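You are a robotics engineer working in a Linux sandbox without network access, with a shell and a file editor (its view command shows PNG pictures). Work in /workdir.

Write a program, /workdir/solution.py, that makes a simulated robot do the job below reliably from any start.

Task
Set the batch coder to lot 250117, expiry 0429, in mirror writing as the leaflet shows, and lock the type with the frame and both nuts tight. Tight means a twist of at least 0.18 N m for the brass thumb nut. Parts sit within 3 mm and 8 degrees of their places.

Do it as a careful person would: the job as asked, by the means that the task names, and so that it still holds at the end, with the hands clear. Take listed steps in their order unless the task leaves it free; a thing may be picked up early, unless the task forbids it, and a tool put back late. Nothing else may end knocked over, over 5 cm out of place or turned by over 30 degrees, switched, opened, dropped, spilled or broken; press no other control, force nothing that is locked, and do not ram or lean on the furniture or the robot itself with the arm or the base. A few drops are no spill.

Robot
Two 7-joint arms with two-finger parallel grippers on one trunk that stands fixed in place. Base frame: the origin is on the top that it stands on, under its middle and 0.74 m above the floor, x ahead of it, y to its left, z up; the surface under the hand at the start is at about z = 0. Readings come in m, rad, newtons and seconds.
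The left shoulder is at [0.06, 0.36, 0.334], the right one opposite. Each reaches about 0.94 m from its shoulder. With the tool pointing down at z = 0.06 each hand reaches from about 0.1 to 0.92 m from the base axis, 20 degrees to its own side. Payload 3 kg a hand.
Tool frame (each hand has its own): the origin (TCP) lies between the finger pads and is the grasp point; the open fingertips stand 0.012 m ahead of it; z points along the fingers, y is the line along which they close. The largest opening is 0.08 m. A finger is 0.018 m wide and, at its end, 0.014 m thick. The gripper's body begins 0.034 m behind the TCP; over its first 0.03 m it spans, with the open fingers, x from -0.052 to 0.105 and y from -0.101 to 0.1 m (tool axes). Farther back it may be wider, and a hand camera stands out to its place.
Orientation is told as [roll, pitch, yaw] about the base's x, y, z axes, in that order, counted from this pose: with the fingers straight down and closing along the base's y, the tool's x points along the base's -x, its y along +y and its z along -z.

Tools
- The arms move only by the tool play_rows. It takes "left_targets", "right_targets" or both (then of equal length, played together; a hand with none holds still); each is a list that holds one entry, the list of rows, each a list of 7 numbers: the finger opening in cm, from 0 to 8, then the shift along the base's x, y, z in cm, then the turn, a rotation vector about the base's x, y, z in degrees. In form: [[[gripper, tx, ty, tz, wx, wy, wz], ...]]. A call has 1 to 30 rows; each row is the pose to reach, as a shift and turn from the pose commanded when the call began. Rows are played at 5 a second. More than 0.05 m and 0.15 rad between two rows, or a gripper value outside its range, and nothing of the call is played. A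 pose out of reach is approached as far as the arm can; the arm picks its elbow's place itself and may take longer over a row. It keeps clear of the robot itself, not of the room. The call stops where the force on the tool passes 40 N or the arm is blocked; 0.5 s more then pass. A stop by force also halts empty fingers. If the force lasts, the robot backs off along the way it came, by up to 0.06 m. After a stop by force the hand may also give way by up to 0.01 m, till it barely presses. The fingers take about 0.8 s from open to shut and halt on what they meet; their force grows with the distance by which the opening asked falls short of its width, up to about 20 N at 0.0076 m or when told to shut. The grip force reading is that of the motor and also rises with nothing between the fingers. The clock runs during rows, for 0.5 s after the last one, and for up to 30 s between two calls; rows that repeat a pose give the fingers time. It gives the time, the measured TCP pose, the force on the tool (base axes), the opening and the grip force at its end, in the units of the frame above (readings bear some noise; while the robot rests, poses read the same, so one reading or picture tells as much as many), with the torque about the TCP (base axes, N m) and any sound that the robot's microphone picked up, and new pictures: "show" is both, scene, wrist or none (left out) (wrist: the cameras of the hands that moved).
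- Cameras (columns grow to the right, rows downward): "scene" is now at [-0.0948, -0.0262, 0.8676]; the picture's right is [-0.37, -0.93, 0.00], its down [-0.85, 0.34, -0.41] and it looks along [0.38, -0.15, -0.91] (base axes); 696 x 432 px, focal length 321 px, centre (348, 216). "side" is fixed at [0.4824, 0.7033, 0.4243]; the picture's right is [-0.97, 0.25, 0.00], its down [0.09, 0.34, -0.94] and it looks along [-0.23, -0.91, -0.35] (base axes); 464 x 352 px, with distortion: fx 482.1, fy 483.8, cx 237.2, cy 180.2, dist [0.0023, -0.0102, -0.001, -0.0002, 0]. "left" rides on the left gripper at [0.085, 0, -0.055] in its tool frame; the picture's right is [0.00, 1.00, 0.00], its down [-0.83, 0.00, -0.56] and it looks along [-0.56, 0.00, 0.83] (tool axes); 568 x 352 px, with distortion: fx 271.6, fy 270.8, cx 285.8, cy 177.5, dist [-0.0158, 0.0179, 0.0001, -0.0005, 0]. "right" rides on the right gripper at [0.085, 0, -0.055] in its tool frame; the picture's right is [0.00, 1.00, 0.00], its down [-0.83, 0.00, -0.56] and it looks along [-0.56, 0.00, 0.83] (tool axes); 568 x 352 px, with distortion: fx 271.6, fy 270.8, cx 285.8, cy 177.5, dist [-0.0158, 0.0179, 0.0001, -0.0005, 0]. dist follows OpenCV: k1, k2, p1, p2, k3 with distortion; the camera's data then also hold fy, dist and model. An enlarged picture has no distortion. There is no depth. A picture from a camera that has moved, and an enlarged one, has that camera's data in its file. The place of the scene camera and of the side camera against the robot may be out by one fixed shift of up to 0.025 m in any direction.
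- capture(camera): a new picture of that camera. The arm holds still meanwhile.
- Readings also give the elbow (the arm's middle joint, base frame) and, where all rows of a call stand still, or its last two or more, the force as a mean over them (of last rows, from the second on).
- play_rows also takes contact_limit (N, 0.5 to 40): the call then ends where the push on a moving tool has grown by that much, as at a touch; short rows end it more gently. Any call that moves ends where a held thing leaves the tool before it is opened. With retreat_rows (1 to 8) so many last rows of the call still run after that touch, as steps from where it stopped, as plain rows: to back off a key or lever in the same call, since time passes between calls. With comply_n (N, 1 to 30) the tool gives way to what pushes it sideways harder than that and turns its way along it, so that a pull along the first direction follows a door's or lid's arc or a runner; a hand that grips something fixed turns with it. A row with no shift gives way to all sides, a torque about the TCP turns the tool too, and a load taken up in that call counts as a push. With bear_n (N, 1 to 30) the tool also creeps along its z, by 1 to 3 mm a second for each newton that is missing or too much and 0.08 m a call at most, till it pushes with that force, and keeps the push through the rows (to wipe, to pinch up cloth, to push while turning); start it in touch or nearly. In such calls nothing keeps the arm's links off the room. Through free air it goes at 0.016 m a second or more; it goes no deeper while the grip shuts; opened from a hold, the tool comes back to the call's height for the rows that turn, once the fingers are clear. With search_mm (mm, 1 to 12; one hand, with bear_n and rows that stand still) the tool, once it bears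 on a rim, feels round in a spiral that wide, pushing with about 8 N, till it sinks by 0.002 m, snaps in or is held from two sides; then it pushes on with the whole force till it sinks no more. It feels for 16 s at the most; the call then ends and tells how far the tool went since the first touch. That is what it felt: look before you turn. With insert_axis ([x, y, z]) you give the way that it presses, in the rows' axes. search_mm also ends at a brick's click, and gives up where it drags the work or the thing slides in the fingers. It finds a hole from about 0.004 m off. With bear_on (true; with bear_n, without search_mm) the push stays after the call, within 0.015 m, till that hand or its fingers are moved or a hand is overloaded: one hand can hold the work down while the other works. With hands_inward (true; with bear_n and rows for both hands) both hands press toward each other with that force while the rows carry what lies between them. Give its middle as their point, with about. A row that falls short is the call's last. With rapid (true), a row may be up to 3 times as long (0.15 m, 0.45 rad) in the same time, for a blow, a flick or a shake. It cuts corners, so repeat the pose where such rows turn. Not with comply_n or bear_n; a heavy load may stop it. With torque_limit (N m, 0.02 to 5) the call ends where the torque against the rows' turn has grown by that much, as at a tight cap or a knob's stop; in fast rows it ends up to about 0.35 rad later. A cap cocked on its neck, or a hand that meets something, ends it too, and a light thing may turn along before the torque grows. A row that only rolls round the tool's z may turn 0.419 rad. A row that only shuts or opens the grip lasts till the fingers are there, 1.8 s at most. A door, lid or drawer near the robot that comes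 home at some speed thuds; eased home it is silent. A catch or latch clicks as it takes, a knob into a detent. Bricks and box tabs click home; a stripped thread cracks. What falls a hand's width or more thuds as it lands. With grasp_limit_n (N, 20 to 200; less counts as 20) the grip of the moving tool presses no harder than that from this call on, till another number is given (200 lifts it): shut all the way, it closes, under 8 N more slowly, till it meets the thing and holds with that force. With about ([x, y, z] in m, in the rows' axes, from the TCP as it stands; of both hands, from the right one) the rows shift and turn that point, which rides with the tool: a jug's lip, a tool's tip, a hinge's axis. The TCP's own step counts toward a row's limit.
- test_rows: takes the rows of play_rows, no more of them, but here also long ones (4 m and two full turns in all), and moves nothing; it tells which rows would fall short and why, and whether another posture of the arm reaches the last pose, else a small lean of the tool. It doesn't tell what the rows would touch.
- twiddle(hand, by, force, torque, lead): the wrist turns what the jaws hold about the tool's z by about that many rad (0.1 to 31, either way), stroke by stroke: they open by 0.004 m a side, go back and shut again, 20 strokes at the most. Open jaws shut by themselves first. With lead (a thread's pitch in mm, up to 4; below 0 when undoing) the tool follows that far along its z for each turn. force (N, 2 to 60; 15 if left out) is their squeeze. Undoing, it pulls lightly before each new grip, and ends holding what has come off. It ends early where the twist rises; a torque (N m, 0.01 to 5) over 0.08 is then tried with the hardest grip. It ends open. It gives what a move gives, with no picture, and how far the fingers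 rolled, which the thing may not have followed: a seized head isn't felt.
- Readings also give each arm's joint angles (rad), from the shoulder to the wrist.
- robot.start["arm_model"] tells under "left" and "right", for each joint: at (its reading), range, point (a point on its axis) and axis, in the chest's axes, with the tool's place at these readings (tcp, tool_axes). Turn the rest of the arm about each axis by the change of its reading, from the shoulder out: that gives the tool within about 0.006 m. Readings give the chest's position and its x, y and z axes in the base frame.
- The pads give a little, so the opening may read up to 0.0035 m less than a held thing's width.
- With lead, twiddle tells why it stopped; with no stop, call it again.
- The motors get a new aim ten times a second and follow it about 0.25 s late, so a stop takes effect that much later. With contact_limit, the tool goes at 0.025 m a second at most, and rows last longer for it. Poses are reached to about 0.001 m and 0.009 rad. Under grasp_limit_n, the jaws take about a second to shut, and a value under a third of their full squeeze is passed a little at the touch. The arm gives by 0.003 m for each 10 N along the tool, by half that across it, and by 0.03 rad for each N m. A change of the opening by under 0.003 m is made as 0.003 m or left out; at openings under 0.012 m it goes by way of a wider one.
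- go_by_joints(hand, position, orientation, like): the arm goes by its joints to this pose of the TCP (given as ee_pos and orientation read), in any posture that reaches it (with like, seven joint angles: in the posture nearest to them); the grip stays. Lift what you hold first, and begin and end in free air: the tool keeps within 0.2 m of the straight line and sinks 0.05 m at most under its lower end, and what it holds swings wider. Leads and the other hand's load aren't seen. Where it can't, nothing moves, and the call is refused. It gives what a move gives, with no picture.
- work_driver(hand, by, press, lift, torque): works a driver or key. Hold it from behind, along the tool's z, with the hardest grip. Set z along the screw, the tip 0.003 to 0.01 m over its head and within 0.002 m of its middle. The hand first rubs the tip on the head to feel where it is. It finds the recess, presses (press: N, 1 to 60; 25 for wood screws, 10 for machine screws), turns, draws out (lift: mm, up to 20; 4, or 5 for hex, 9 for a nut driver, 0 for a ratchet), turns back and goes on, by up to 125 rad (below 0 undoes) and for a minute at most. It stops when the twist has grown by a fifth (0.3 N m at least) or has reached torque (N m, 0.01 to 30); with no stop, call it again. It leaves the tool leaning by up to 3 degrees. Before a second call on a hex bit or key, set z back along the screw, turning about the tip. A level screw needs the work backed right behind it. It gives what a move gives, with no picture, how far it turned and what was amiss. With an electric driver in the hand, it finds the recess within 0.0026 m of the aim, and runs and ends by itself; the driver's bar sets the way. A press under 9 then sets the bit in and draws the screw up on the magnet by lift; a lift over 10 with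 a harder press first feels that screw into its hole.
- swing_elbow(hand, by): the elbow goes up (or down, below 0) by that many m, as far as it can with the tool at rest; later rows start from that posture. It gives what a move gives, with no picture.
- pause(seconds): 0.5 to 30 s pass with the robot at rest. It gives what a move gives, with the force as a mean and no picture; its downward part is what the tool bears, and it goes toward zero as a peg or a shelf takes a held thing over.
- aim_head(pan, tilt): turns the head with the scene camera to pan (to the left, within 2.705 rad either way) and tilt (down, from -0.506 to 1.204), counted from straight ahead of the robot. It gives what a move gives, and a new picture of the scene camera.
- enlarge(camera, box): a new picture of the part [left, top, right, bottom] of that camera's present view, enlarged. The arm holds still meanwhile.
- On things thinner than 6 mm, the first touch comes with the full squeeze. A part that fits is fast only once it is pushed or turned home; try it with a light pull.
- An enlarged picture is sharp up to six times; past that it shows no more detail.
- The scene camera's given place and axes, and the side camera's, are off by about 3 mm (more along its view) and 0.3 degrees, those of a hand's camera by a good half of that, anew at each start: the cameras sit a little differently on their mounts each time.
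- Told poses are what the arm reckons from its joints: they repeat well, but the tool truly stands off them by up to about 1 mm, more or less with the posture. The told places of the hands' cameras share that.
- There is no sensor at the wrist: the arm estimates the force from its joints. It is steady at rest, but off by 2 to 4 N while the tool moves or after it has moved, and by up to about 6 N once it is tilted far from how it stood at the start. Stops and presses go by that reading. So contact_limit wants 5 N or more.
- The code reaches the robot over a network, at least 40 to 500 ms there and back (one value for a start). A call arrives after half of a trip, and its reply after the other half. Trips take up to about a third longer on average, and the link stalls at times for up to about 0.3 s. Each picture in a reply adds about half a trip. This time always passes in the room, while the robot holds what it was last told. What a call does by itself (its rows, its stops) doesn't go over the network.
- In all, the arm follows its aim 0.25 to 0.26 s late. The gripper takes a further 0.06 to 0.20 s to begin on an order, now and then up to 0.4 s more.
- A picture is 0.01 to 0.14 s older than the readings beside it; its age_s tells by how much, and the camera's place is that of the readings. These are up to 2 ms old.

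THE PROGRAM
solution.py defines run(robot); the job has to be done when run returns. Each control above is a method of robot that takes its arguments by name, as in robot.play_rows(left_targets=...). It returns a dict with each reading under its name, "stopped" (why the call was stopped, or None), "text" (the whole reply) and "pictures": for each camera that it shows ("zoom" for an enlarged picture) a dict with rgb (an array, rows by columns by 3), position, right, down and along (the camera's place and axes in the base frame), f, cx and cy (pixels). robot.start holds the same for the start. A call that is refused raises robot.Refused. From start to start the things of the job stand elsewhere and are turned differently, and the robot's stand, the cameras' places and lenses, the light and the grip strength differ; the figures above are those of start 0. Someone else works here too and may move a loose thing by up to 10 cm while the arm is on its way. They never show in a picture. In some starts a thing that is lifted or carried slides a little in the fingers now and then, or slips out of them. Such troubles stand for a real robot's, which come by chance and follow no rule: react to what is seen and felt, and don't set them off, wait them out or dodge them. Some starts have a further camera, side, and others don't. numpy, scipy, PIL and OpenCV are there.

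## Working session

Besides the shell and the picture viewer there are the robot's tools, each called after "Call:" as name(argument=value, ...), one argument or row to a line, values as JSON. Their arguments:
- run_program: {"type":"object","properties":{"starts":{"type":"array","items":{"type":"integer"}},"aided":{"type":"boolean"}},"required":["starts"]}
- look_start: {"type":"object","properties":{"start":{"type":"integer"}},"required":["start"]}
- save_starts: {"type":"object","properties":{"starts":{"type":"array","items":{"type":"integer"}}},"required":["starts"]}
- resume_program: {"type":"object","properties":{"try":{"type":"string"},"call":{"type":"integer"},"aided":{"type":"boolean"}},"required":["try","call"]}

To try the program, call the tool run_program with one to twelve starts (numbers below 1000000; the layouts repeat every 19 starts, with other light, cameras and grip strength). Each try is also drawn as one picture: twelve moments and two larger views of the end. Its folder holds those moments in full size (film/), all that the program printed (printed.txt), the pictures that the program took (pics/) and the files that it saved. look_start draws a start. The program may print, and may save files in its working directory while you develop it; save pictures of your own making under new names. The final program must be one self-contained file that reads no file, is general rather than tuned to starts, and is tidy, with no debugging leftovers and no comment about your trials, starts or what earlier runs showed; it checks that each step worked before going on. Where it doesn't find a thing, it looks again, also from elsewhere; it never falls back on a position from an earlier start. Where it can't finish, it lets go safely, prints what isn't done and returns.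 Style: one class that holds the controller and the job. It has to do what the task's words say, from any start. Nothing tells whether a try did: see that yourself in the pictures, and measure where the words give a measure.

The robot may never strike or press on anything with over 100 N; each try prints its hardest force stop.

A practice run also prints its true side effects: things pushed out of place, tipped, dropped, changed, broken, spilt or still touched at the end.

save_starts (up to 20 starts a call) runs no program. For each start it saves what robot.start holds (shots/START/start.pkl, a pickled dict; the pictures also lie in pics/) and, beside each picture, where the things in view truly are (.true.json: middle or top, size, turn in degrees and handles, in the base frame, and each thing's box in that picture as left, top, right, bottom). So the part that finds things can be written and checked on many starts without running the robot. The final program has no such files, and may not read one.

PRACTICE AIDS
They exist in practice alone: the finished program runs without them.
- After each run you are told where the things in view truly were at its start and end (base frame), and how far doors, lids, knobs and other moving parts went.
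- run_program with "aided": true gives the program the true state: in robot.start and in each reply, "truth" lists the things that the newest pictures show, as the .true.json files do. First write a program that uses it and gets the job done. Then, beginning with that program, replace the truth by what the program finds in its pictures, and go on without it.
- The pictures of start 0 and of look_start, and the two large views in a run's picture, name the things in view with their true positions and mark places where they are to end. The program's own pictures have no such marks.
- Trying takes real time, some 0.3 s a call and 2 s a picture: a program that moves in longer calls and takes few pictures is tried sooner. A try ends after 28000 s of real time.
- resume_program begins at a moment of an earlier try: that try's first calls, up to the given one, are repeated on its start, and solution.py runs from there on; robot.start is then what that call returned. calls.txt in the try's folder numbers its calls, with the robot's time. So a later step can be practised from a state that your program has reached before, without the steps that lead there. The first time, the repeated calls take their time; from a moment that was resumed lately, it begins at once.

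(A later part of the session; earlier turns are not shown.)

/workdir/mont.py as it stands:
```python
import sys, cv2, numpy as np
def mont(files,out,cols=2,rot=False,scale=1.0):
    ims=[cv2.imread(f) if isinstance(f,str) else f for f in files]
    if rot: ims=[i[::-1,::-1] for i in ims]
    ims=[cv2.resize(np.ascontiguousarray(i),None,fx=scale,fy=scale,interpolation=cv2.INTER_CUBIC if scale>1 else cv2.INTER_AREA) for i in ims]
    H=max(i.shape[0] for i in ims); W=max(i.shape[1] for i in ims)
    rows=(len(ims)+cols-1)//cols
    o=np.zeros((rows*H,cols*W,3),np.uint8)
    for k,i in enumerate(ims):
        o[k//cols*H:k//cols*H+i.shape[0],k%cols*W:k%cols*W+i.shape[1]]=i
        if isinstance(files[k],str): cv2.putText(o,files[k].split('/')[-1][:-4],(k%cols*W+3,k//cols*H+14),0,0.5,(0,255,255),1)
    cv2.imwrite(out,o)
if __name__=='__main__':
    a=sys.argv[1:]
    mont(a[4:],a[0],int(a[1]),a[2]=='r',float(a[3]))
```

```bash
cd /workdir; mkdir -p src; cat > src/a_geometry.py <<'E'
"""Sets the batch coder to lot 250117, expiry 0429, and locks the type with the frame and both nuts.

Lengths are in mm and angles in degrees, except where the robot is spoken to. A pose is a 4 x 4 matrix.
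"""
import itertools
from types import SimpleNamespace as Record

import cv2
import numpy as np
from scipy.spatial.transform import Rotation

LOT, EXPIRY = "250117", "0429"
TIGHT = 0.18  # N m

# ---------------------------------------------------------------- poses and boxes

X, Y, Z = np.eye(3)
FINGERS_DOWN = np.diag([-1.0, 1.0, -1.0, 1.0])


def at(x=0.0, y=0.0, z=0.0):
    pose = np.eye(4)
    pose[:3, 3] = x, y, z
    return pose


def turn(axis, degrees=1.0):
    pose = np.eye(4)
    pose[:3, :3] = Rotation.from_rotvec(np.multiply(axis, degrees), degrees=True).as_matrix()
    return pose


def inverse(pose):
    return np.linalg.inv(pose)


def place(pose):
    return pose[:3, 3]


def carry(pose, points):
    return np.asarray(points, float) @ pose[:3, :3].T + pose[:3, 3]


def turn_between(a, b):
    """The rotation vector, in the base's axes, that takes pose a to pose b."""
    return Rotation.from_matrix(b[:3, :3] @ a[:3, :3].T).as_rotvec(degrees=True)


def heading(vector):
    return np.degrees(np.arctan2(vector[1], vector[0]))


def wrap(degrees):
    return (degrees + 180.0) % 360.0 - 180.0


def lean(pose):
    """The angle between a pose's z and the vertical."""
    return np.degrees(np.arccos(np.clip(pose[2, 2], -1, 1)))


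def level(pose):
    return at(*place(pose)) @ turn(Z, heading(pose[:3, 0]))


def length(vectors):
    return np.linalg.norm(vectors, axis=-1)


def unit(vectors):
    return vectors / (length(vectors)[..., None] + 1e-12)


def hand_pose(point, yaw=0.0, pitch=0.0):
    """Fingers down; the camera looks toward the heading yaw, and pitch raises it."""
    return at(*point) @ turn(Z, yaw) @ turn(Y, pitch) @ FINGERS_DOWN


def box(xs, ys, zs, pose=np.eye(4)):
    """A box is its middle's pose and its half sides."""
    spans = np.array([xs, ys, zs], float)
    return pose @ at(*spans.mean(1)), np.abs(spans[:, 1] - spans[:, 0]) / 2


def posed(pose, boxes, grow=0.0):
    return [(pose @ middle, half + grow) for middle, half in boxes]


def corners(solid):
    middle, half = solid
    return carry(middle, np.array(list(itertools.product((-1, 1), repeat=3))) * half)


def hidden(eye, points, boxes, reach=1.0):
    """Which lines from the eye to the points (reach times as long) pass through one of the boxes."""
    result = np.zeros(len(points), bool)
    for middle, half in boxes:
        origin = (eye - place(middle)) @ middle[:3, :3]
        way = (points - eye) @ middle[:3, :3] + 1e-9
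        near, far = (-half - origin) / way, (half - origin) / way
        enter, leave = np.minimum(near, far).max(1), np.maximum(near, far).min(1)
        result |= (enter < leave) & (enter < reach) & (leave > 0)
    return result


def clearance(first, second):
    """The least gap between two lists of boxes, by their separating axes; below 0 where they overlap."""
    if not first or not second:
        return np.inf
    (pose_a, half_a), (pose_b, half_b) = (map(np.array, zip(*boxes)) for boxes in (first, second))
    offset = pose_b[None, :, :3, 3] - pose_a[:, None, :3, 3]
    rough = length(offset) - length(half_a)[:, None] - length(half_b)[None]
    i, j = np.nonzero(rough < 30)
    if not len(i):
        return rough.min()
    axes_a, axes_b = pose_a[i, :3, :3].swapaxes(1, 2), pose_b[j, :3, :3].swapaxes(1, 2)
    crossed = unit(np.cross(axes_a[:, :, None], axes_b[:, None]).reshape(-1, 9, 3))
    axes = np.concatenate([axes_a, axes_b, crossed], 1)
    gaps = np.abs(np.einsum("nkc,nc->nk", axes, offset[i, j]))
    for sides, half in ((axes_a, half_a[i]), (axes_b, half_b[j])):
        gaps -= np.einsum("nks,ns->nk", np.abs(np.einsum("nkc,nsc->nks", axes, sides)), half)
    gaps[length(axes) < 0.99] = -np.inf
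    return min(gaps.max(1).min(), 30.0)
E
cat > src/b_shapes.py <<'E'


# ---------------------------------------------------------------- the hand and the parts

TIP = 12.0  # how far the fingertips stand ahead of the tool's origin
PALM = [box((-20, 20), (-102, 102), (-34, -52)), box((-32, 32), (-102, 102), (-52, -100)),
        box((-28, -53), (-32, 32), (-42, -84)), box((-14, 14), (-15, 15), (-15, 15), at(90, 0, -62) @ turn(Y, -34)),
        box((30, 85), (-8, 8), (-60, -95)), box((-60, 60), (-60, 60), (-100, -260))]


def fingers(opening):
    boxes = []
    for side in (-1, 1):
        def across(inner, outer):
            return side * (opening / 2 + inner), side * (opening / 2 + outer)
        boxes += [box((-9, 9), across(0, 14), (-6, TIP - 3)), box((-6.5, 6.5), across(0, 14), (TIP - 3, TIP)),
                  box((-10, 10), across(9, 20), (-6, -15)), box((-11, 11), across(9, 26), (-15, -34))]
    return boxes


WARM, COOL, BLUE, LIGHT = np.array([[1, 0, -1], [-1, 0, 1], [0, 0.3, 0.7], [0.33, 0.33, 0.33]], np.float32)


def edge_points(start, end, first_face, second_face, colour, spacing):
    """Rows of [point, direction, the normals of the two faces that meet there, the colour that falls off there]."""
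    start, end = np.array(start, float), np.array(end, float)
    count = max(3, int(length(end - start) / spacing))
    margin = min(0.2, 1.2 / length(end - start))
    return [[start + share * (end - start), unit(end - start), first_face, second_face, colour]
            for share in np.linspace(margin, 1 - margin, count)]


def box_edges(solid, rounding, colour, spacing=1.2):
    middle, half = solid
    half, rows = half - rounding, []
    for along, first, second in ((X, Y, Z), (Y, Z, X), (Z, X, Y)):
        for a, b in itertools.product((-1, 1), repeat=2):
            centre = place(middle) + (a * first + b * second) * half
            rows += edge_points(centre - along * half, centre + along * half, a * first, b * second, colour, spacing)
    return rows


def rim_edges(x, y, wide, deep, colour, hole=False, spacing=2.0):
    """The edges of a rectangular top face at z = 0, or of a hole in it."""
    rows, half = [], np.array([wide, deep, 0]) / 2
    for out, along in ((X, Y), (-X, Y), (Y, X), (-Y, X)):
        centre = np.array([x, y, 0]) + out * half
        rows += edge_points(centre - along * half, centre + along * half, Z, -out if hole else out, colour, spacing)
    return rows


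def circle_edges(radius, z, face, colour, hole=False):
    rows = []
    for angle in np.linspace(0, 2 * np.pi, int(radius * 5), endpoint=False):
        out = np.array([np.cos(angle), np.sin(angle), 0])
        rows.append([out * radius + z * Z, np.cross(Z, out), face, -out if hole else out, colour])
    return rows


def shape(boxes, outline=(), rims=(), rounding=0.0):
    """Outline edges count where they bound the part in a picture; rims count wherever their top face shows."""
    edges = np.array([*outline, *rims], float)
    return Record(boxes=boxes, edges=edges, is_rim=np.arange(len(edges)) >= len(outline), rounding=rounding)


# A type: origin under its foot, y toward the top of its figure.
TYPE_WIDE, FOOT_LONG, FOOT_HIGH, BODY_LONG, TYPE_HIGH = 13.0, 22.0, 8.5, 17.2, 25.0
TYPE_BOXES = [box((-TYPE_WIDE / 2, TYPE_WIDE / 2), (-FOOT_LONG / 2, FOOT_LONG / 2), (0, FOOT_HIGH)),
              box((-TYPE_WIDE / 2, TYPE_WIDE / 2), (-BODY_LONG / 2, BODY_LONG / 2), (FOOT_HIGH - 2, TYPE_HIGH))]
TYPE = shape(TYPE_BOXES, outline=[row for solid in TYPE_BOXES for row in box_edges(solid, 0.8, WARM)], rounding=0.8)

# The holder: origin in the middle of its top, y toward the lot row. Mirror writing runs from +x to -x.
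HOLDER_HIGH, POCKET_DEEP, POCKET_PITCH, ROW_Y, STUD_X, STUD_HIGH = 26.0, 8.0, 17.0, 16.0, 69.0, 15.5
POCKETS = [Record(figure=figure, pose=at(((len(text) - 1) / 2 - k) * POCKET_PITCH, y, -POCKET_DEEP))
           for text, y in ((LOT, ROW_Y), (EXPIRY, -ROW_Y)) for k, figure in enumerate(text)]
STUDS = [box((x - 3, x + 3), (-3, 3), (0, STUD_HIGH)) for x in (-STUD_X, STUD_X)]
HOLDER = shape([box((-90, 90), (-42, 42), (-HOLDER_HIGH, 0))] + STUDS,
               rims=rim_edges(0, 0, 180, 84, COOL) + [row for pocket in POCKETS for row in rim_edges(
                   *place(pocket.pose)[:2], 13.8, 22.8, BLUE, hole=True, spacing=1.5)])

# The frame: origin in the middle of its top, y toward the long window.
FRAME_WIDE, FRAME_THICK = 58.0, 5.0
FRAME_HOLES = [(0, ROW_Y, 100, 18.2), (0, -ROW_Y, 66, 18.2), (STUD_X, 0, 6.9, 6.9), (-STUD_X, 0, 6.9, 6.9)]
FRAME = shape([box((-83, 83), (-FRAME_WIDE / 2, FRAME_WIDE / 2), (-FRAME_THICK, 0))],
              rims=rim_edges(0, 0, 166, FRAME_WIDE, LIGHT) + [
                  row for hole in FRAME_HOLES for row in rim_edges(*hole, LIGHT, hole=True)])

# A nut: origin in the middle of its top.
NUT_RADIUS, NUT_HIGH = 12.9, 11.0
NUT = shape([box((-11, 11), (-11, 11), (-NUT_HIGH, 0), turn(Z, yaw)) for yaw in (0, 45)],
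            outline=circle_edges(NUT_RADIUS, 0, Z, WARM) + circle_edges(NUT_RADIUS, -NUT_HIGH, -Z, WARM),
            rims=circle_edges(3.1, 0, Z, LIGHT, hole=True))
E
cat > src/c_fit.py <<'E'


# ---------------------------------------------------------------- pictures and fitting

def project(view, points):
    local = carry(inverse(view.pose), points)
    return local[..., :2] / np.maximum(local[..., 2:], 1.0) * view.focal + view.centre


def sight(view, pixels):
    """The directions in which a view's pixels look."""
    plane = (np.asarray(pixels, float) - view.centre) / view.focal
    return np.concatenate([plane, np.ones_like(plane[..., :1])], -1) @ view.pose[:3, :3].T


def on_level(view, pixels, height):
    ways = sight(view, pixels)
    return place(view.pose) + ways * (height - view.pose[2, 3]) / np.minimum(ways[..., 2:], -1e-3)


def in_picture(view, pixels, margin=2):
    size = np.array(view.rgb.shape[1::-1])
    return ((pixels > margin) & (pixels < size - 1 - margin)).all(-1)


def sample(image, pixels):
    pixels = pixels.astype(np.float32)
    return cv2.remap(image, pixels[..., 0], pixels[..., 1], cv2.INTER_LINEAR, borderMode=cv2.BORDER_REPLICATE)


def visible_edges(view, part, pose, blockers):
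    """The edge points that a view should show, the way across each, and the colour that falls off that way."""
    eye = carry(inverse(pose), place(view.pose))
    point, along, first, second, colour = part.edges.swapaxes(0, 1)
    to_eye = eye - point
    faces = (to_eye * first).sum(1) > 0, (to_eye * second).sum(1) > 0
    across = unit(np.cross(along, to_eye))
    outward = np.where(part.is_rim[:, None], second, first + second)
    across *= np.sign((across * outward).sum(1))[:, None]
    point = point + across * part.rounding
    shown = np.where(part.is_rim, faces[0], faces[0] != faces[1])
    if part.rounding:
        shown &= ~hidden(eye, point + across * (0.45 * part.rounding + 0.3), part.boxes, reach=9)
    point, across = carry(pose, point), across @ pose[:3, :3].T
    shown &= in_picture(view, project(view, point), 4)
    shown[shown] = ~hidden(place(view.pose), point[shown], [*view.blockers, *blockers])
    return point[shown], across[shown], colour[shown]


def find_edges(view, point, across, colour, reach):
    """How far off each edge point the picture's edge lies, how clear it is, and the size of a pixel there."""
    pixel = carry(inverse(view.pose), point)[:, 2] / view.focal[0]
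    step = np.maximum(reach / 10, 0.35 * pixel)
    offsets = np.arange(-12, 13) * step[:, None]
    profile = sample(view.smooth, project(view, point[:, None] + offsets[..., None] * across[:, None]))
    profile = np.einsum("nkc,nc->nk", profile, colour)
    fall = profile[:, :-4] + profile[:, 1:-3] - profile[:, 3:-1] - profile[:, 4:]
    best = (fall * (1 - 0.5 * np.linspace(-1, 1, 21) ** 2))[:, 1:-1].argmax(1) + 1
    before, peak, after = (fall[np.arange(len(best)), best + k] for k in (-1, 0, 1))
    between = np.clip(0.5 * (after - before) / np.maximum(2 * peak - before - after, 1e-3), -1, 1)
    return (best - 10 + between) * step, np.clip((peak - 3) / 14, 0, 1), pixel


def fit(views, part, guess, spread, reaches=(2.5, 1.5, 0.8, 0.5, 0.4), blockers=()):
    """Move a part till its edges lie on those in the views.

    spread tells how far the guess may be off along and about the part's own axes.
    Gives the pose and the share of its edges that were found.
    """
    pose, spread, share = guess, np.array(spread, float), 0.0
    for reach in reaches:
        found = []
        for view in views:
            point, across, colour = visible_edges(view, part, pose, blockers)
            if len(point):
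                lever = np.radians(np.cross(point - place(pose), across))
                rates = np.hstack([across @ pose[:3, :3], lever @ pose[:3, :3]])
                found.append((rates, *find_edges(view, point, across, colour, reach)))
        if sum(len(item[0]) for item in found) < 12:
            return guess, 0.0
        rates, offsets, clarity, pixel = (np.concatenate(column) for column in zip(*found))
        gone = inverse(guess) @ pose
        gone = np.r_[place(gone), turn_between(np.eye(4), gone)]
        change, scale = np.zeros(6), np.maximum(0.7 * pixel, reach / 5)
        for widen in (4, 2, 1, 1, 1):
            weights = clarity / (1 + ((offsets - rates @ change) / (scale * widen)) ** 2) ** 2 / (1.5 * scale) ** 2
            change = np.linalg.solve(rates.T @ (rates * weights[:, None]) + np.diag(spread ** -2),
                                     rates.T @ (weights * offsets) - gone / spread ** 2)
        pose = pose @ at(*change[:3]) @ turn(change[3:])
        share = np.mean((clarity > 0.2) & (np.abs(offsets - rates @ change) < np.maximum(1.2 * pixel, 0.2)))
    return pose, share
E
cat > devlib.py <<'E'
import sys, pickle, json
_src=''.join(open('/workdir/src/'+f).read() for f in ('a_geometry.py','b_shapes.py','c_fit.py'))
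exec(compile(_src,'lib','exec'))
np.set_printoptions(precision=2,suppress=True,linewidth=170)
def mkview(p,corr=np.eye(4),blockers=()):
    T=np.eye(4); T[:3,:3]=Rotation.from_matrix(np.array([p['right'],p['down'],p['along']]).T).as_matrix(); T[:3,3]=np.array(p['position'])*1000
    return Record(rgb=p['rgb'],smooth=cv2.GaussianBlur(p['rgb'].astype(np.float32),(0,0),0.7),pose=T@corr,told=T,focal=np.array([p['f'],p.get('fy',p['f'])]),centre=np.array([p['cx'],p['cy']])-0.5,blockers=list(blockers))
def six(T): return np.r_[place(T),turn_between(np.eye(4),T)]
def draw(view,items,blockers=(),scale=1):
    im=cv2.resize(np.ascontiguousarray(view.rgb[:,:,::-1]),None,fx=scale,fy=scale,interpolation=cv2.INTER_CUBIC)
    for part,pose in items:
        pt,_,_=visible_edges(view,part,pose,blockers)
        for u in project(view,pt): cv2.circle(im,tuple(int(round(x*16)) for x in (u+.5)*scale-.5),12,(0,0,255) if part is not TYPE else (0,255,0),-1,cv2.LINE_AA,4)
    return np.ascontiguousarray(im[::-1,::-1])
class D:
    def __init__(s,robot):
        s.r=robot; s.st=robot.start; s.g={'left':80,'right':80}; s.out=open('log.txt','w',buffering=1); s.n=0; s.corr={'left':np.eye(4),'right':np.eye(4)}; s.views=[]
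        s.mount=at(85,0,-55)@np.array([[0,-.8271,-.5621,0],[1,0,0,0],[0,-.5621,.8271,0],[0,0,0,1]])
    def p(s,*a): print(*a,file=s.out)
    def pose(s,h):
        T=at(*np.array(s.st[h+'_ee_pos'])*1000); T[:3,:3]=Rotation.from_euler('xyz',s.st[h+'_orientation']).as_matrix()@FINGERS_DOWN[:3,:3]; return T
    def brief(s,h,tag=''):
        st=s.st
        extra=[l for l in st['text'].split('\n') if not any(l.startswith(k) for k in ('t:','left_','right_','chest','head','left joints','right joints'))]
        s.p(tag,st['t'],h,np.array(st[h+'_ee_pos'])*1000,np.degrees(st[h+'_orientation']),'F',st[h+'_ft_force'],'T',st[h+'_ft_torque'],'w',st[h+'_width'],st[h+'_grasp_force'],st['stopped'] or '',extra or '')
    def rel(s,h,d=(0,0,0),w=(0,0,0),g=None,step=40,hold=0,wstep=8,tag='rel',**kw):
        if g is not None: s.g[h]=g
        n=int(max(1,np.ceil(max(length(np.array(d))/step,length(np.array(w))/wstep))))
        rows=[[float(s.g[h]/10),*[float(x/10*k/n) for x in d],*[float(x*k/n) for x in w]] for k in range(1,n+1)]; rows+=[rows[-1]]*hold
        s.st=s.r.play_rows(**{h+'_targets':[rows]},**kw)
        s.brief(h,tag); return s.st
    def move(s,h,T,**kw):
        P=s.pose(h); return s.rel(h,place(T)-place(P),turn_between(P,T),tag='move',**kw)
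    def keep(s,v,h):
        v.hand=s.pose(h); v.width=s.st[h+'_width']*1000; s.views.append(Record(**{k:x for k,x in vars(v).items() if k!='smooth'})); return v
    def cap(s,h):
        return s.keep(mkview(s.r.capture(camera=h)['pictures'][h],s.corr[h],posed(s.pose(h),fingers(s.st[h+'_width']*1000),1.0)),h)
    def zoom(s,h,pts):
        v=Record(pose=s.pose(h)@s.mount@s.corr[h],focal=np.array([271.6,270.8]),centre=np.array([285.8,177.5]))
        uv=project(v,np.atleast_2d(pts)); c=(uv.min(0)+uv.max(0))/2; hw=min(284,max(47,(np.ptp(uv[:,0])/2+4),(np.ptp(uv[:,1])/2+4)*568/352)); half=np.array([hw,hw*352/568])
        c=np.clip(c,half,[568,352]-half); res=s.r.enlarge(camera=h,box=[int(round(x)) for x in np.r_[c-half,c+half]]); s.truth=res.get('truth')
        return s.keep(mkview(res['pictures']['zoom'],s.corr[h],posed(s.pose(h),fingers(s.st[h+'_width']*1000),1.0)),h)
    def show(s,v,items,blockers=()):
        s.n+=1; cv2.imwrite(f'd{s.n:03d}.png',draw(v,items,blockers)); return s.n
    def save(s): pickle.dump(s.views,open('views.pkl','wb'))
def truth_pose(t,z): return at(t['centre'][0]*1000,t['centre'][1]*1000,z)@turn(Z,t['yaw'])
E
cat > solution.py <<'E'
import sys; sys.path.insert(0,'/workdir')
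from devlib import *
def run(robot):
    d=D(robot); T=robot.start['truth']
    get=lambda n:[t for t in T if n in t['name']]
    H=truth_pose(get('holder')[0],34)
    d.move('right',hand_pose((400,-450,300))); h='left'
    d.move(h,hand_pose((400,200,250)))
    # calibration
    obs=[]
    for yaw in (90,0,-90):
        P=hand_pose(place(H)+[0,0,100],yaw)@at(10,0,0); d.move(h,P,hold=1)
        v=d.zoom(h,carry(H,[[-90,-42,0],[90,42,0],[90,-42,0],[-90,42,0]]))
        Hf,q=fit([v],HOLDER,H,[5,5,5,2,2,2],reaches=(5,4,3,2,1,.6,.4),blockers=posed(H,STUDS,1)); d.p('holder',six(inverse(H)@Hf),q,d.show(v,[(HOLDER,Hf)])); obs.append((v.pose,inverse(v.pose)@Hf))
    from scipy.optimize import least_squares
    mk=lambda x:at(*x[:3])@turn(x[3:6])
    def res(x):
        Hh=H@at(x[6],x[7],0)@turn(Z,x[8]); return np.concatenate([six(inverse(Hh)@c@mk(x)@o)/[.3,.3,.3,.15,.15,.1] for c,o in obs]+[x[:6]/[2,2,2,.2,.2,.2]])
    r=least_squares(res,np.zeros(9)); d.p('calib',r.x,r.fun); d.corr[h]=mk(r.x); H=H@at(r.x[6],r.x[7],0)@turn(Z,r.x[8])
    setb=[]
    for t,k,off in zip([get('zero')[0],get('one')[0],get('two')[0],get('zero')[1]],[2,3,8,6],[0,0,0,0]):
        P=truth_pose(t,8); yaw=wrap(t['yaw']); flip=0 if abs(yaw)<90 else 180
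        G=hand_pose((0,0,TYPE_HIGH-8+TIP),flip)
        d.move(h,at(0,0,50)@d.pose(h)); d.move(h,at(0,0,60)@P@G,g=36)
        v=d.zoom(h,corners(posed(P,TYPE_BOXES,6)[1])); Pf,q=fit([v],TYPE,P,[3,3,3,1,1,5]); d.p('type',six(inverse(P)@Pf),q,d.show(v,[(TYPE,Pf)]))
        P=level(Pf); P[2,3]=8
        d.move(h,at(0,0,12)@P@G); d.move(h,P@G,contact_limit=8); d.rel(h,g=0,grasp_limit_n=30)
        d.rel(h,(0,0,50)); held=inverse(G)
        v=d.zoom(h,corners(posed(d.pose(h)@held,TYPE_BOXES,6)[1])); Pf,q=fit([v],TYPE,d.pose(h)@held,[3,1,3,1,5,1]); d.p('held',six(inverse(d.pose(h)@held)@Pf),q,d.show(v,[(TYPE,Pf)]))
        held=inverse(d.pose(h))@Pf
        d.move(h,at(0,0,45)@H@POCKETS[k].pose@inverse(held))
        d.move(h,at(0,0,11)@H@POCKETS[k].pose@inverse(held),step=10)
        def look():
            nonlocal H,held
            P=d.pose(h)@held
            v=d.zoom(h,np.vstack([corners(posed(P,TYPE_BOXES,2)[1]),carry(H@POCKETS[k].pose,[[25,20,8],[-25,-20,8],[25,-20,8],[-25,20,8]])]))
            Pf,q=fit([v],TYPE,P,[2,1,2,1,3,1],blockers=setb+[posed(H,HOLDER.boxes)[0]]); Hf,q2=fit([v],HOLDER,H,[2,2,2,.5,.5,1],blockers=setb+posed(Pf,TYPE_BOXES,1)+posed(H,STUDS,1))
            e=six(inverse(Hf@POCKETS[k].pose)@Pf); d.p('  look err',e,'held',six(inverse(P)@Pf),'H',six(inverse(H)@Hf),round(q,2),round(q2,2),d.show(v,[(TYPE,Pf),(HOLDER,Hf)],setb))
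            H=Hf; held=inverse(d.pose(h))@Pf; return e
        for it in range(4):
            e=look()
            if max(abs(e[:2]))<0.25: break
            d.move(h,at(0,0,10)@H@POCKETS[k].pose@inverse(held))
        d.rel(h,(0,0,-e[2]-1),step=3,contact_limit=6); look()
        d.rel(h,g=d.st[h+'_width']*1000+3.5,hold=1); look()
        d.rel(h,(0,0,20),step=5)
        setb+=posed(H@POCKETS[k].pose,TYPE_BOXES,1)
        v=d.cap(h); d.show(v,[])
    d.save()
E
```

```text
(no output)
```

Call:
run_program(
  starts=[14],
  aided=true,
)

```text
start 14: the program ran to its end; ended at 96 s after 98 calls; force stops 0; side effects: none; picture: runs/006_start14/film.png
truly, at the start (base frame, m): blue type holder middle [0.32, -0.02, 0.029], turned -90.0 degrees; figure zero type middle [0.429, 0.201, 0.021], turned 47.0 degrees; figure zero type middle [0.484, 0.147, 0.021], turned 131.0 degrees; figure one type middle [0.345, 0.149, 0.021], turned -85.0 degrees; figure one type middle [0.206, 0.298, 0.021], turned 27.0 degrees; figure two type middle [0.28, 0.222, 0.021], turned 77.0 degrees; figure two type middle [0.283, 0.293, 0.021], turned 147.0 degrees; figure four type middle [0.483, -0.168, 0.021], turned -113.0 degrees; figure five type middle [0.418, -0.306, 0.021], turned 99.0 degrees; figure seven type middle [0.274, -0.295, 0.021], turned 87.0 degrees; figure nine type middle [0.246, -0.136, 0.021], turned 115.0 degrees; locking frame middle [0.435, -0.02, 0.019], turned -90.0 degrees; brass thumb nut middle [0.396, 0.15, 0.014], turned -90.0 degrees; brass thumb nut middle [0.407, -0.141, 0.014], turned -170.0 degrees; coder leaflet middle [0.625, -0.02, 0.133], turned -90.0 degrees; figure three type middle [0.345, -0.189, 0.021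], turned -88.0 degrees
truly, at the end (base frame, m): blue type holder middle [0.32, -0.02, 0.029], turned -90.0 degrees; figure zero type middle [0.336, -0.029, 0.037], turned -90.0 degrees; figure zero type middle [0.304, -0.045, 0.037], turned -89.0 degrees; figure one type middle [0.336, -0.011, 0.037], turned -90.0 degrees; figure one type middle [0.206, 0.298, 0.021], turned 27.0 degrees; figure two type middle [0.304, -0.011, 0.037], turned -90.0 degrees; figure two type middle [0.283, 0.293, 0.021], turned 147.0 degrees; figure four type middle [0.483, -0.168, 0.021], turned -113.0 degrees; figure five type middle [0.418, -0.306, 0.021], turned 99.0 degrees; figure seven type middle [0.274, -0.295, 0.021], turned 87.0 degrees; figure nine type middle [0.246, -0.136, 0.021], turned 115.0 degrees; locking frame middle [0.435, -0.02, 0.019], turned -90.0 degrees; brass thumb nut middle [0.396, 0.15, 0.014], turned -90.0 degrees; brass thumb nut middle [0.407, -0.141, 0.014], turned -170.0 degrees; coder work board middle [0.35, -0.02, 0.008], turned -90.0 degrees; figure three type middle [0.345, -0.189, 0.021], turned -88.0 degrees
```

```bash
cd /workdir; cat runs/006*/log.txt | cut -c1-260 | sed 's/  */ /g'
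```

```text
move 2.2 right [ 399.4 -450.2 300.4] [ 0.17 -0.11 0.11] F [0.1, 1.4, 1.1] T [-0.16, 0.13, -0.06] w 0.0799 0.0 
move 3.5 left [399.7 200.4 250.2] [0.11 0. 0. ] F [-0.4, -1.1, -0.6] T [0.15, -0.01, 0.09] w 0.0799 0.0 
move 7.8 left [319.9 -29.9 133.8] [-0.17 -0.11 90.13] F [-1.3, 0.7, -1.1] T [-0.11, -0.06, -0.07] w 0.0799 0.0 
holder [-2.6 -1.75 -3.31 -0.1 0.1 -0.13] 0.9959404600811907 1
move 11.1 left [310.5 -20.2 134.2] [-0.11 0.29 -0.29] F [0.0, 0.0, -1.1] T [0.05, -0.11, -0.1] w 0.0799 0.0 
holder [-2.21 2.06 -3.73 0.09 0.08 -0.15] 0.9556451612903226 2
move 14.4 left [319.8 -10. 134.1] [ 0.29 -0.11 -90.13] F [-1.3, -0.6, -0.9] T [0.14, -0.05, -0.07] w 0.0799 0.1 
holder [ 1.72 1.34 -3.15 0.06 0.04 -0.19] 0.9837618403247632 3
calib [-1.36 0.23 -4. 0.04 -0.07 -0.02 -0.51 -0.18 -0.17] [ 0.25 0.04 0.2 -0.17 0.38 0.25 -0.41 0.24 -1.16 0.31 0.03 0.08 0.16 -0.28 0.7 -0.05 0.55 -0.33 -0.68 0.11 -2. 0.2 -0.36 -0.11]
move 15.6 left [320.1 -10.1 184.3] [ 0.29 -0.11 -90.01] F [-1.3, 1.6, -0.6] T [-0.09, -0.08, -0.07] w 0.0799 0.0 
move 19.8 left [428.9 200.3 96.4] [-0.17 0.23 47.33] F [-1.2, 0.4, 0.3] T [0.03, 0.0, -0.1] w 0.0356 0.0 
type [-0.02 0.46 1.76 0.03 0.42 0.04] 1.0 4
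move 20.9 left [428.6 201.4 49.7] [ 0.23 -0.11 47.1 ] F [0.3, -0.6, 0.3] T [-0.02, 0.07, -0.05] w 0.0356 0.0 
move 21.9 left [428.4 202. 36.6] [-0.17 0.11 46.58] F [0.5, -0.8, -0.3] T [0.06, 0.13, -0.05] w 0.0356 0.1 
rel 22.9 left [428.3 202. 36.6] [-0.17 0.11 46.58] F [0.4, -0.7, -0.3] T [0.05, 0.11, -0.06] w 0.0162 33.3 
rel 23.9 left [428.3 201.2 86.6] [-0.23 0.11 46.52] F [-0.1, 0.1, -1.9] T [0.05, 0.03, -0.07] w 0.0162 33.0 
held [-0.06 0.21 1.98 0.53 -0.56 -0.26] 0.8541666666666666 5
move 28.1 left [336.2 -27.6 98. ] [ -0.69 0.29 -89.5 ] F [0.0, 0.6, -1.0] T [-0.12, 0.14, 0.02] w 0.0162 32.8 
move 29.5 left [335.8 -28. 64. ] [ -0.29 0.4 -89.9 ] F [0.2, -1.1, -0.7] T [0.02, 0.04, -0.01] w 0.0162 33.2 
 look err [-1.2 0.33 11.38 0.55 0.01 0.32] held [-1.11 0.28 0.85 0.01 0.28 0.14] H [-0.26 0.03 0.55 -0.3 0.12 -0.17] 0.96 0.96 6
move 30.4 left [335.4 -30.5 62.6] [ -0.92 0.8 -90.41] F [-0.5, -0.5, -1.2] T [0.03, -0.01, 0.03] w 0.0162 33.1 
 look err [ 0.77 -0.26 9.81 0.13 0.25 -0.09] held [-0.22 0.07 -0.36 0.18 -0.11 0.08] H [ 0.12 0.01 -0.16 -0.03 0.05 -0.02] 0.98 0.97 7
move 31.3 left [335.7 -29.2 62.7] [ -0.69 0.17 -90.41] F [-0.2, -0.4, -1.3] T [0.04, 0.04, 0.06] w 0.0162 32.8 
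 look err [-0.4 0.35 9.95 0.4 0.13 -0.02] held [-0.3 0.5 -0.15 -0.02 0.53 0.07] H [-0.14 0.29 -0.19 -0.06 0.02 0. ] 1.0 0.97 8
move 32.1 left [335.7 -29.3 62.6] [ -1.2 0.11 -90.41] F [-0.1, -0.9, -2.1] T [0.06, 0.06, 0.04] w 0.0162 33.0 
 look err [-0.26 0.15 9.94 -0.05 -0.13 -0.08] held [-0.01 -0.36 0.31 0.04 -0.19 -0.06] H [-0.02 -0.39 0.21 -0.02 0.01 -0.01] 1.0 0.97 9
move 33.0 left [334.7 -29.5 62.7] [ -1.2 0.11 -90.41] F [0.0, 0.5, -1.0] T [-0.06, 0.09, 0.07] w 0.0162 33.0 
rel 34.1 left [335.3 -29.6 60.4] [ -1.2 0.11 -90.41] F [-0.3, -1.0, 0.3] T [0.16, 0.04, -0.01] w 0.0162 33.1 stopped in row 3 (left hand): the force on the tool changed by as much as was asked; the commanded pose now lies on the row's line, as far along as
 look err [ 0.27 -0.45 7.8 -0.15 -0.66 -0. ] held [ 0.18 -0.26 -0.03 -0.07 -0.55 0.08] H [-0.04 -0.05 -0.09 0.03 -0.02 -0. ] 0.97 0.97 10
rel 35.2 left [335.3 -29.7 60.3] [ -1.38 0.63 -90.41] F [0.6, -0.2, -0.5] T [0.07, 0.12, 0.0] w 0.0202 0.1 
 look err [ 0.62 -0.11 6.68 -0.31 -0.04 0.03] held [ 0.59 0.62 -0.87 0.03 0.08 -0.02] H [ 0.09 0.2 0.15 0.01 -0.03 -0.04] 0.46 0.89 11
rel 36.7 left [334.5 -29.4 80.7] [ -1.38 0.52 -90.41] F [0.9, 1.1, 0.1] T [-0.21, 0.2, -0.06] w 0.0202 0.1 
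move 37.8 left [334.8 -29. 130. ] [ -1.32 0.29 -90.41] F [0.2, 1.5, -0.9] T [-0.19, 0.11, -0.06] w 0.0202 0.1 
move 39.5 left [344.8 148.6 97.3] [ 0.11 0.11 -84.97] F [0.5, 1.4, -1.2] T [-0.14, 0.04, 0.03] w 0.036 0.0 
type [-0.74 0.07 1.77 -0.19 0.46 -0.31] 1.0 13
move 40.8 left [345.3 149.8 49.3] [ 0.11 0.17 -84.91] F [0.7, -1.5, -0.7] T [0.19, 0.14, -0.04] w 0.036 0.0 
move 41.9 left [345. 149. 36.4] [ -0.23 -0.4 -85.49] F [1.0, 0.2, -0.9] T [0.01, 0.15, -0.08] w 0.036 0.0 
rel 43.0 left [345. 149. 36.4] [ -0.29 -0.4 -85.37] F [1.1, 0.2, -1.0] T [0.01, 0.16, -0.09] w 0.0162 33.1 
rel 44.0 left [345.6 149. 86.5] [ -0.29 -0.4 -85.37] F [-0.5, 1.3, -1.2] T [-0.13, 0.02, -0.04] w 0.0162 32.9 
held [-1.03 0.9 2.28 0.74 0.42 -0.86] 1.0 14
move 45.7 left [335.4 -11.7 98.1] [ -1.2 -0.29 -89.9 ] F [0.5, 0.4, 0.3] T [-0.04, 0.24, -0.05] w 0.0162 33.1 
move 47.1 left [335.7 -11.5 64.4] [ -0.8 0. -89.27] F [-0.1, -0.7, -0.9] T [0.04, 0.05, -0.08] w 0.0162 32.6 
 look err [-0.66 0.03 11.74 0.27 0.63 0.11] held [-0.41 -0.23 0.15 0.12 0.28 -0.07] H [-0.12 -0.01 -0.33 0.15 -0.08 0.11] 1.0 1.0 15
move 47.9 left [335.2 -11.7 62.8] [ -1.15 -0.69 -89.27] F [-0.5, -0.2, -1.1] T [-0.03, 0.03, -0.04] w 0.0162 32.7 
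 look err [-0.59 -0.35 10.19 -0.05 1.87 0.17] held [-0.52 0.32 0.16 -0.04 1.89 0.03] H [-0.07 0.04 0.11 -0.05 -0.03 -0.04] 1.0 0.99 16
move 48.8 left [336. -11. 63.] [ -0.97 -2.29 -89.78] F [-0.6, 1.0, -0.9] T [-0.18, 0.04, -0.13] w 0.0162 33.3 
 look err [-0.11 0.51 10.12 0.03 -1.52 -0.39] held [ 0.5 -0.12 -0.15 -0.09 -1.76 -0.04] H [ 0.06 -0.08 0.08 0.03 0.02 0. ] 1.0 0.98 17
move 49.8 left [335.9 -12.2 62.5] [ -0.92 -0.97 -89.32] F [-0.2, 0.4, -0.5] T [-0.14, 0.06, -0.09] w 0.0162 33.3 
 look err [ 0.61 0.26 9.97 0.04 -0.43 0.03] held [ 0.21 0.17 0.37 -0.01 -0.24 -0.02] H [ 0.08 0.34 0.04 0.03 -0.02 0.03] 1.0 0.99 18
move 50.7 left [334.4 -11.8 62.4] [ -1.09 -0.57 -89.32] F [-0.8, 0.0, -1.0] T [-0.04, -0.01, -0.1] w 0.0162 33.4 
rel 52.4 left [335.3 -11.6 52.3] [ -1.09 -0.57 -89.32] F [-1.2, 1.5, 0.3] T [-0.19, -0.04, -0.03] w 0.0162 33.1 stopped in row 4 (left hand): the force on the tool changed by as much as was asked; the commanded pose now lies on the row's line, as far along a
 look err [-0.37 -0.02 -0.3 -0.15 -0.17 -0.01] held [-0.18 0. -0.27 0. -0.11 -0. ] H [ 0.04 -0.36 -0.21 0.01 0.03 0.04] 0.83 0.96 19
rel 54.0 left [335.3 -11.6 52.2] [ -1.09 -0.57 -89.32] F [-1.1, 1.5, -0.2] T [-0.2, -0.03, -0.01] w 0.0202 0.1 
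 look err [ 0.83 -0.34 -1.29 -0.1 0.93 -0.02] held [ 1.24 -0.33 -0.97 0.06 1.05 -0.02] H [ 0.04 -0.01 -0.07 0.01 -0.05 -0. ] 0.89 0.85 20
rel 55.5 left [334.9 -11.9 72.1] [ -1.09 -0.57 -89.32] F [0.6, 0.5, -0.7] T [-0.05, 0.09, -0.08] w 0.0202 0.0 
move 56.5 left [334.9 -11.4 121.3] [ -1.09 -0.69 -89.32] F [-1.4, -0.4, -1.3] T [0.13, -0.09, -0.03] w 0.0202 0.0 
move 61.3 left [280.5 222.2 97.4] [-0.4 0.11 77.29] F [1.9, 1.2, -0.6] T [-0.04, 0.32, 0.05] w 0.0364 0.0 
type [ 0.36 0.1 1.85 0.02 0.33 -0.34] 1.0 22
move 62.4 left [279.2 222.1 49. ] [ 0.4 -0.17 76.38] F [0.3, -0.1, -0.5] T [0.16, 0.19, -0.12] w 0.0364 0.1 
move 63.4 left [280.2 221.9 36.8] [ 0.11 0.29 76.6 ] F [-0.4, 0.0, -0.4] T [0.18, 0.17, -0.16] w 0.0364 0.1 
rel 64.4 left [280.5 222.1 36.9] [-0.23 0.11 76.6 ] F [0.1, -0.3, -0.9] T [0.15, 0.22, -0.2] w 0.0162 32.7 
rel 65.3 left [280.7 222.3 87.2] [-0.23 0. 76.6 ] F [0.2, -0.3, -0.5] T [0.11, 0.11, 0.0] w 0.0162 33.1 
held [ 0.22 -0.84 1.76 -0.56 0.65 0.55] 0.8297872340425532 23
move 70.2 left [304.4 -10.8 98.5] [ 0.63 -0.8 -90.58] F [-0.8, -0.7, -2.2] T [0.12, 0.06, -0.17] w 0.0162 32.7 
move 71.5 left [304.7 -9.7 64.4] [ 0.29 -0.29 -90.99] F [0.4, 0.3, -2.3] T [-0.13, 0.15, -0.05] w 0.0162 33.3 
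 look err [-2.04 0.89 11.62 -0.33 -0.26 -0.3 ] held [-1.2 1.1 0.73 -0.13 -0.55 -0.05] H [0.17 0.34 0.16 0.12 0.07 0.1 ] 1.0 0.92 24
move 72.5 left [303.7 -11.9 62.9] [ 0.4 -0.29 -90.53] F [-0.6, -0.7, -0.7] T [0.01, 0.05, -0.02] w 0.0162 33.2 
 look err [ 0.34 -0.01 10.2 -0.45 -0.38 0.02] held [ 0.14 -0.1 -0.28 -0.32 -0.14 -0.07] H [-0.06 -0.14 -0.37 -0.08 -0.02 0.06] 1.0 0.94 25
move 73.4 left [303.5 -11.9 62.7] [ 0.8 -0.11 -90.47] F [-0.5, 0.0, -0.9] T [-0.05, 0.08, -0.04] w 0.0162 33.0 
 look err [ 0.18 -0.08 10.06 -0.12 -0.16 -0.12] held [ 0.08 -0.05 0.14 -0.02 -0. -0.26] H [ 0.18 0. 0.1 0.04 -0.06 -0.05] 1.0 0.92 26
rel 74.6 left [303.1 -12. 60.9] [ 0.8 0. -90.47] F [-1.6, 1.2, 1.4] T [-0.08, -0.05, -0.02] w 0.0162 32.9 stopped in row 2 (left hand): the force on the tool changed by as much as was asked; the commanded pose now lies on the row's line, as far along a
 look err [ 0.31 -0.31 8.13 -0.18 0.3 -0.19] held [-0.13 0.08 -0.01 -0.05 0.33 -0.08] H [-0.21 -0.09 0.13 0.01 -0.01 -0.01] 1.0 0.93 27
rel 75.7 left [302.9 -12.1 61.1] [ 1.32 0.11 -90.47] F [-0.7, 0.3, -0.1] T [-0.07, 0.09, -0.01] w 0.0202 0.0 
 look err [ 0.44 0.01 6.69 0.01 0.17 -0.07] held [ 0.29 0.32 -1.9 -0.34 -0.21 0.09] H [ 0.2 0.03 -0.26 -0.02 0.04 -0.02] 0.29 0.9 28
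rel 77.3 left [303.1 -11.8 80.4] [ 1.32 0.11 -90.47] F [-1.9, -0.4, -0.4] T [0.07, -0.06, 0.05] w 0.0202 0.1 
move 78.3 left [302.4 -11.4 130.6] [ 1.2 0.23 -90.53] F [-1.4, 0.7, -0.8] T [-0.06, 0.03, 0.05] w 0.0202 0.0 
move 80.3 left [484.6 146.3 97.4] [ -0.4 0.29 -49.1 ] F [-0.5, -0.2, -0.2] T [0.02, 0.07, -0.1] w 0.0364 0.0 
type [ 0.98 -0.22 1.6 -0.01 -0.32 0.14] 1.0 30
move 81.4 left [483.3 148.3 48.8] [ 0.17 0. -49.22] F [-0.6, 0.5, -0.5] T [-0.01, 0.05, -0.11] w 0.0364 0.0 
move 82.4 left [483.7 148. 37.1] [ 0.11 -0.23 -48.59] F [-0.6, 0.7, -0.5] T [-0.07, 0.1, -0.05] w 0.0364 0.0 
rel 83.6 left [483.5 147.9 37.2] [ 0. -0.23 -48.59] F [0.0, 0.8, -0.4] T [-0.1, 0.2, -0.06] w 0.0162 33.1 
rel 84.5 left [483.5 148.3 86.9] [ 0. -0.23 -48.59] F [0.4, 0.6, -1.1] T [0.0, 0.19, -0.04] w 0.0162 33.3 
held [-0.04 -1.29 1.43 -0.68 -1.1 -0.54] 0.8333333333333334 31
move 88.9 left [305.1 -45.9 98.3] [-0.57 -0.92 89.9 ] F [-0.5, -0.3, -0.4] T [0.12, 0.06, -0.11] w 0.0162 32.4 
move 90.3 left [304.8 -45.4 64.5] [-0.52 -1.38 90.7 ] F [-0.4, 0.3, -1.1] T [-0.05, -0.04, -0.1] w 0.0162 32.5 
 look err [-0.6 0.93 11.03 -0.38 0.22 0.53] held [ 0.02 1.12 0.27 -0.21 -0.09 0.19] H [ 0.32 0.05 0.32 0.12 -0.06 0.03] 0.73 0.98 32
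move 91.2 left [304.2 -46.5 63.5] [-1.2 -1.09 90.18] F [-0.9, 0.2, -1.3] T [-0.02, -0.05, -0.09] w 0.0162 32.6 
 look err [ 0.78 0.64 10.22 0.19 0.1 0.15] held [ 0.21 0.17 0.07 -0.04 0.13 0.13] H [ 0.08 0.2 -0.12 0.09 -0.03 -0.03] 0.75 0.9 33
move 92.0 left [304. -45.7 63.6] [-0.69 -0.92 90.18] F [-0.2, 1.1, -1.7] T [-0.07, -0.02, -0.07] w 0.0162 33.4 
 look err [-0.14 0.04 10.06 -0.37 -0.41 0.33] held [-0.46 -0.44 -0.21 -0.01 -0.35 0.07] H [-0.23 -0.24 0.06 0.04 -0.02 -0.1 ] 0.75 0.97 34
rel 93.5 left [303.3 -45.7 52.8] [-0.69 -0.92 90.18] F [0.0, -0.9, 0.3] T [0.04, -0.11, -0.05] w 0.0162 33.1 
 look err [-0.22 -0.7 -0.55 -0.34 -0.41 0.22] held [ 0.01 -0. -0.01 0. 0. 0. ] H [ 0.04 -0.03 -0.2 -0.03 0.01 0.11] 0.31 0.98 35
rel 94.6 left [303.2 -45.6 52.1] [-0.69 -0.92 90.18] F [0.2, 0.9, -0.5] T [-0.06, -0.05, -0.01] w 0.0202 0.1 
 look err [ 0.57 -0.56 -2.41 -0.37 0.36 0.63] held [ 0.76 0.33 -1.2 -0.12 0.82 0.33] H [-0.09 0.14 -0.03 -0.1 0.06 -0.08] 0.5 0.92 36
rel 96.1 left [303.4 -45.7 71.8] [-0.69 -0.92 90.18] F [0.1, -0.2, -0.7] T [0.04, 0.15, -0.16] w 0.0202 0.1 
```

```bash
cd /workdir; R=runs/006_start14; python3 mont.py v/a.png 3 n 1 $R/d005.png $R/d009.png $R/d010.png $R/d011.png $R/d019.png $R/d020.png $R/d027.png $R/d028.png $R/d029.png $R/d034.png $R/d036.png $R/d037.png
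```

```text
(no output)
```

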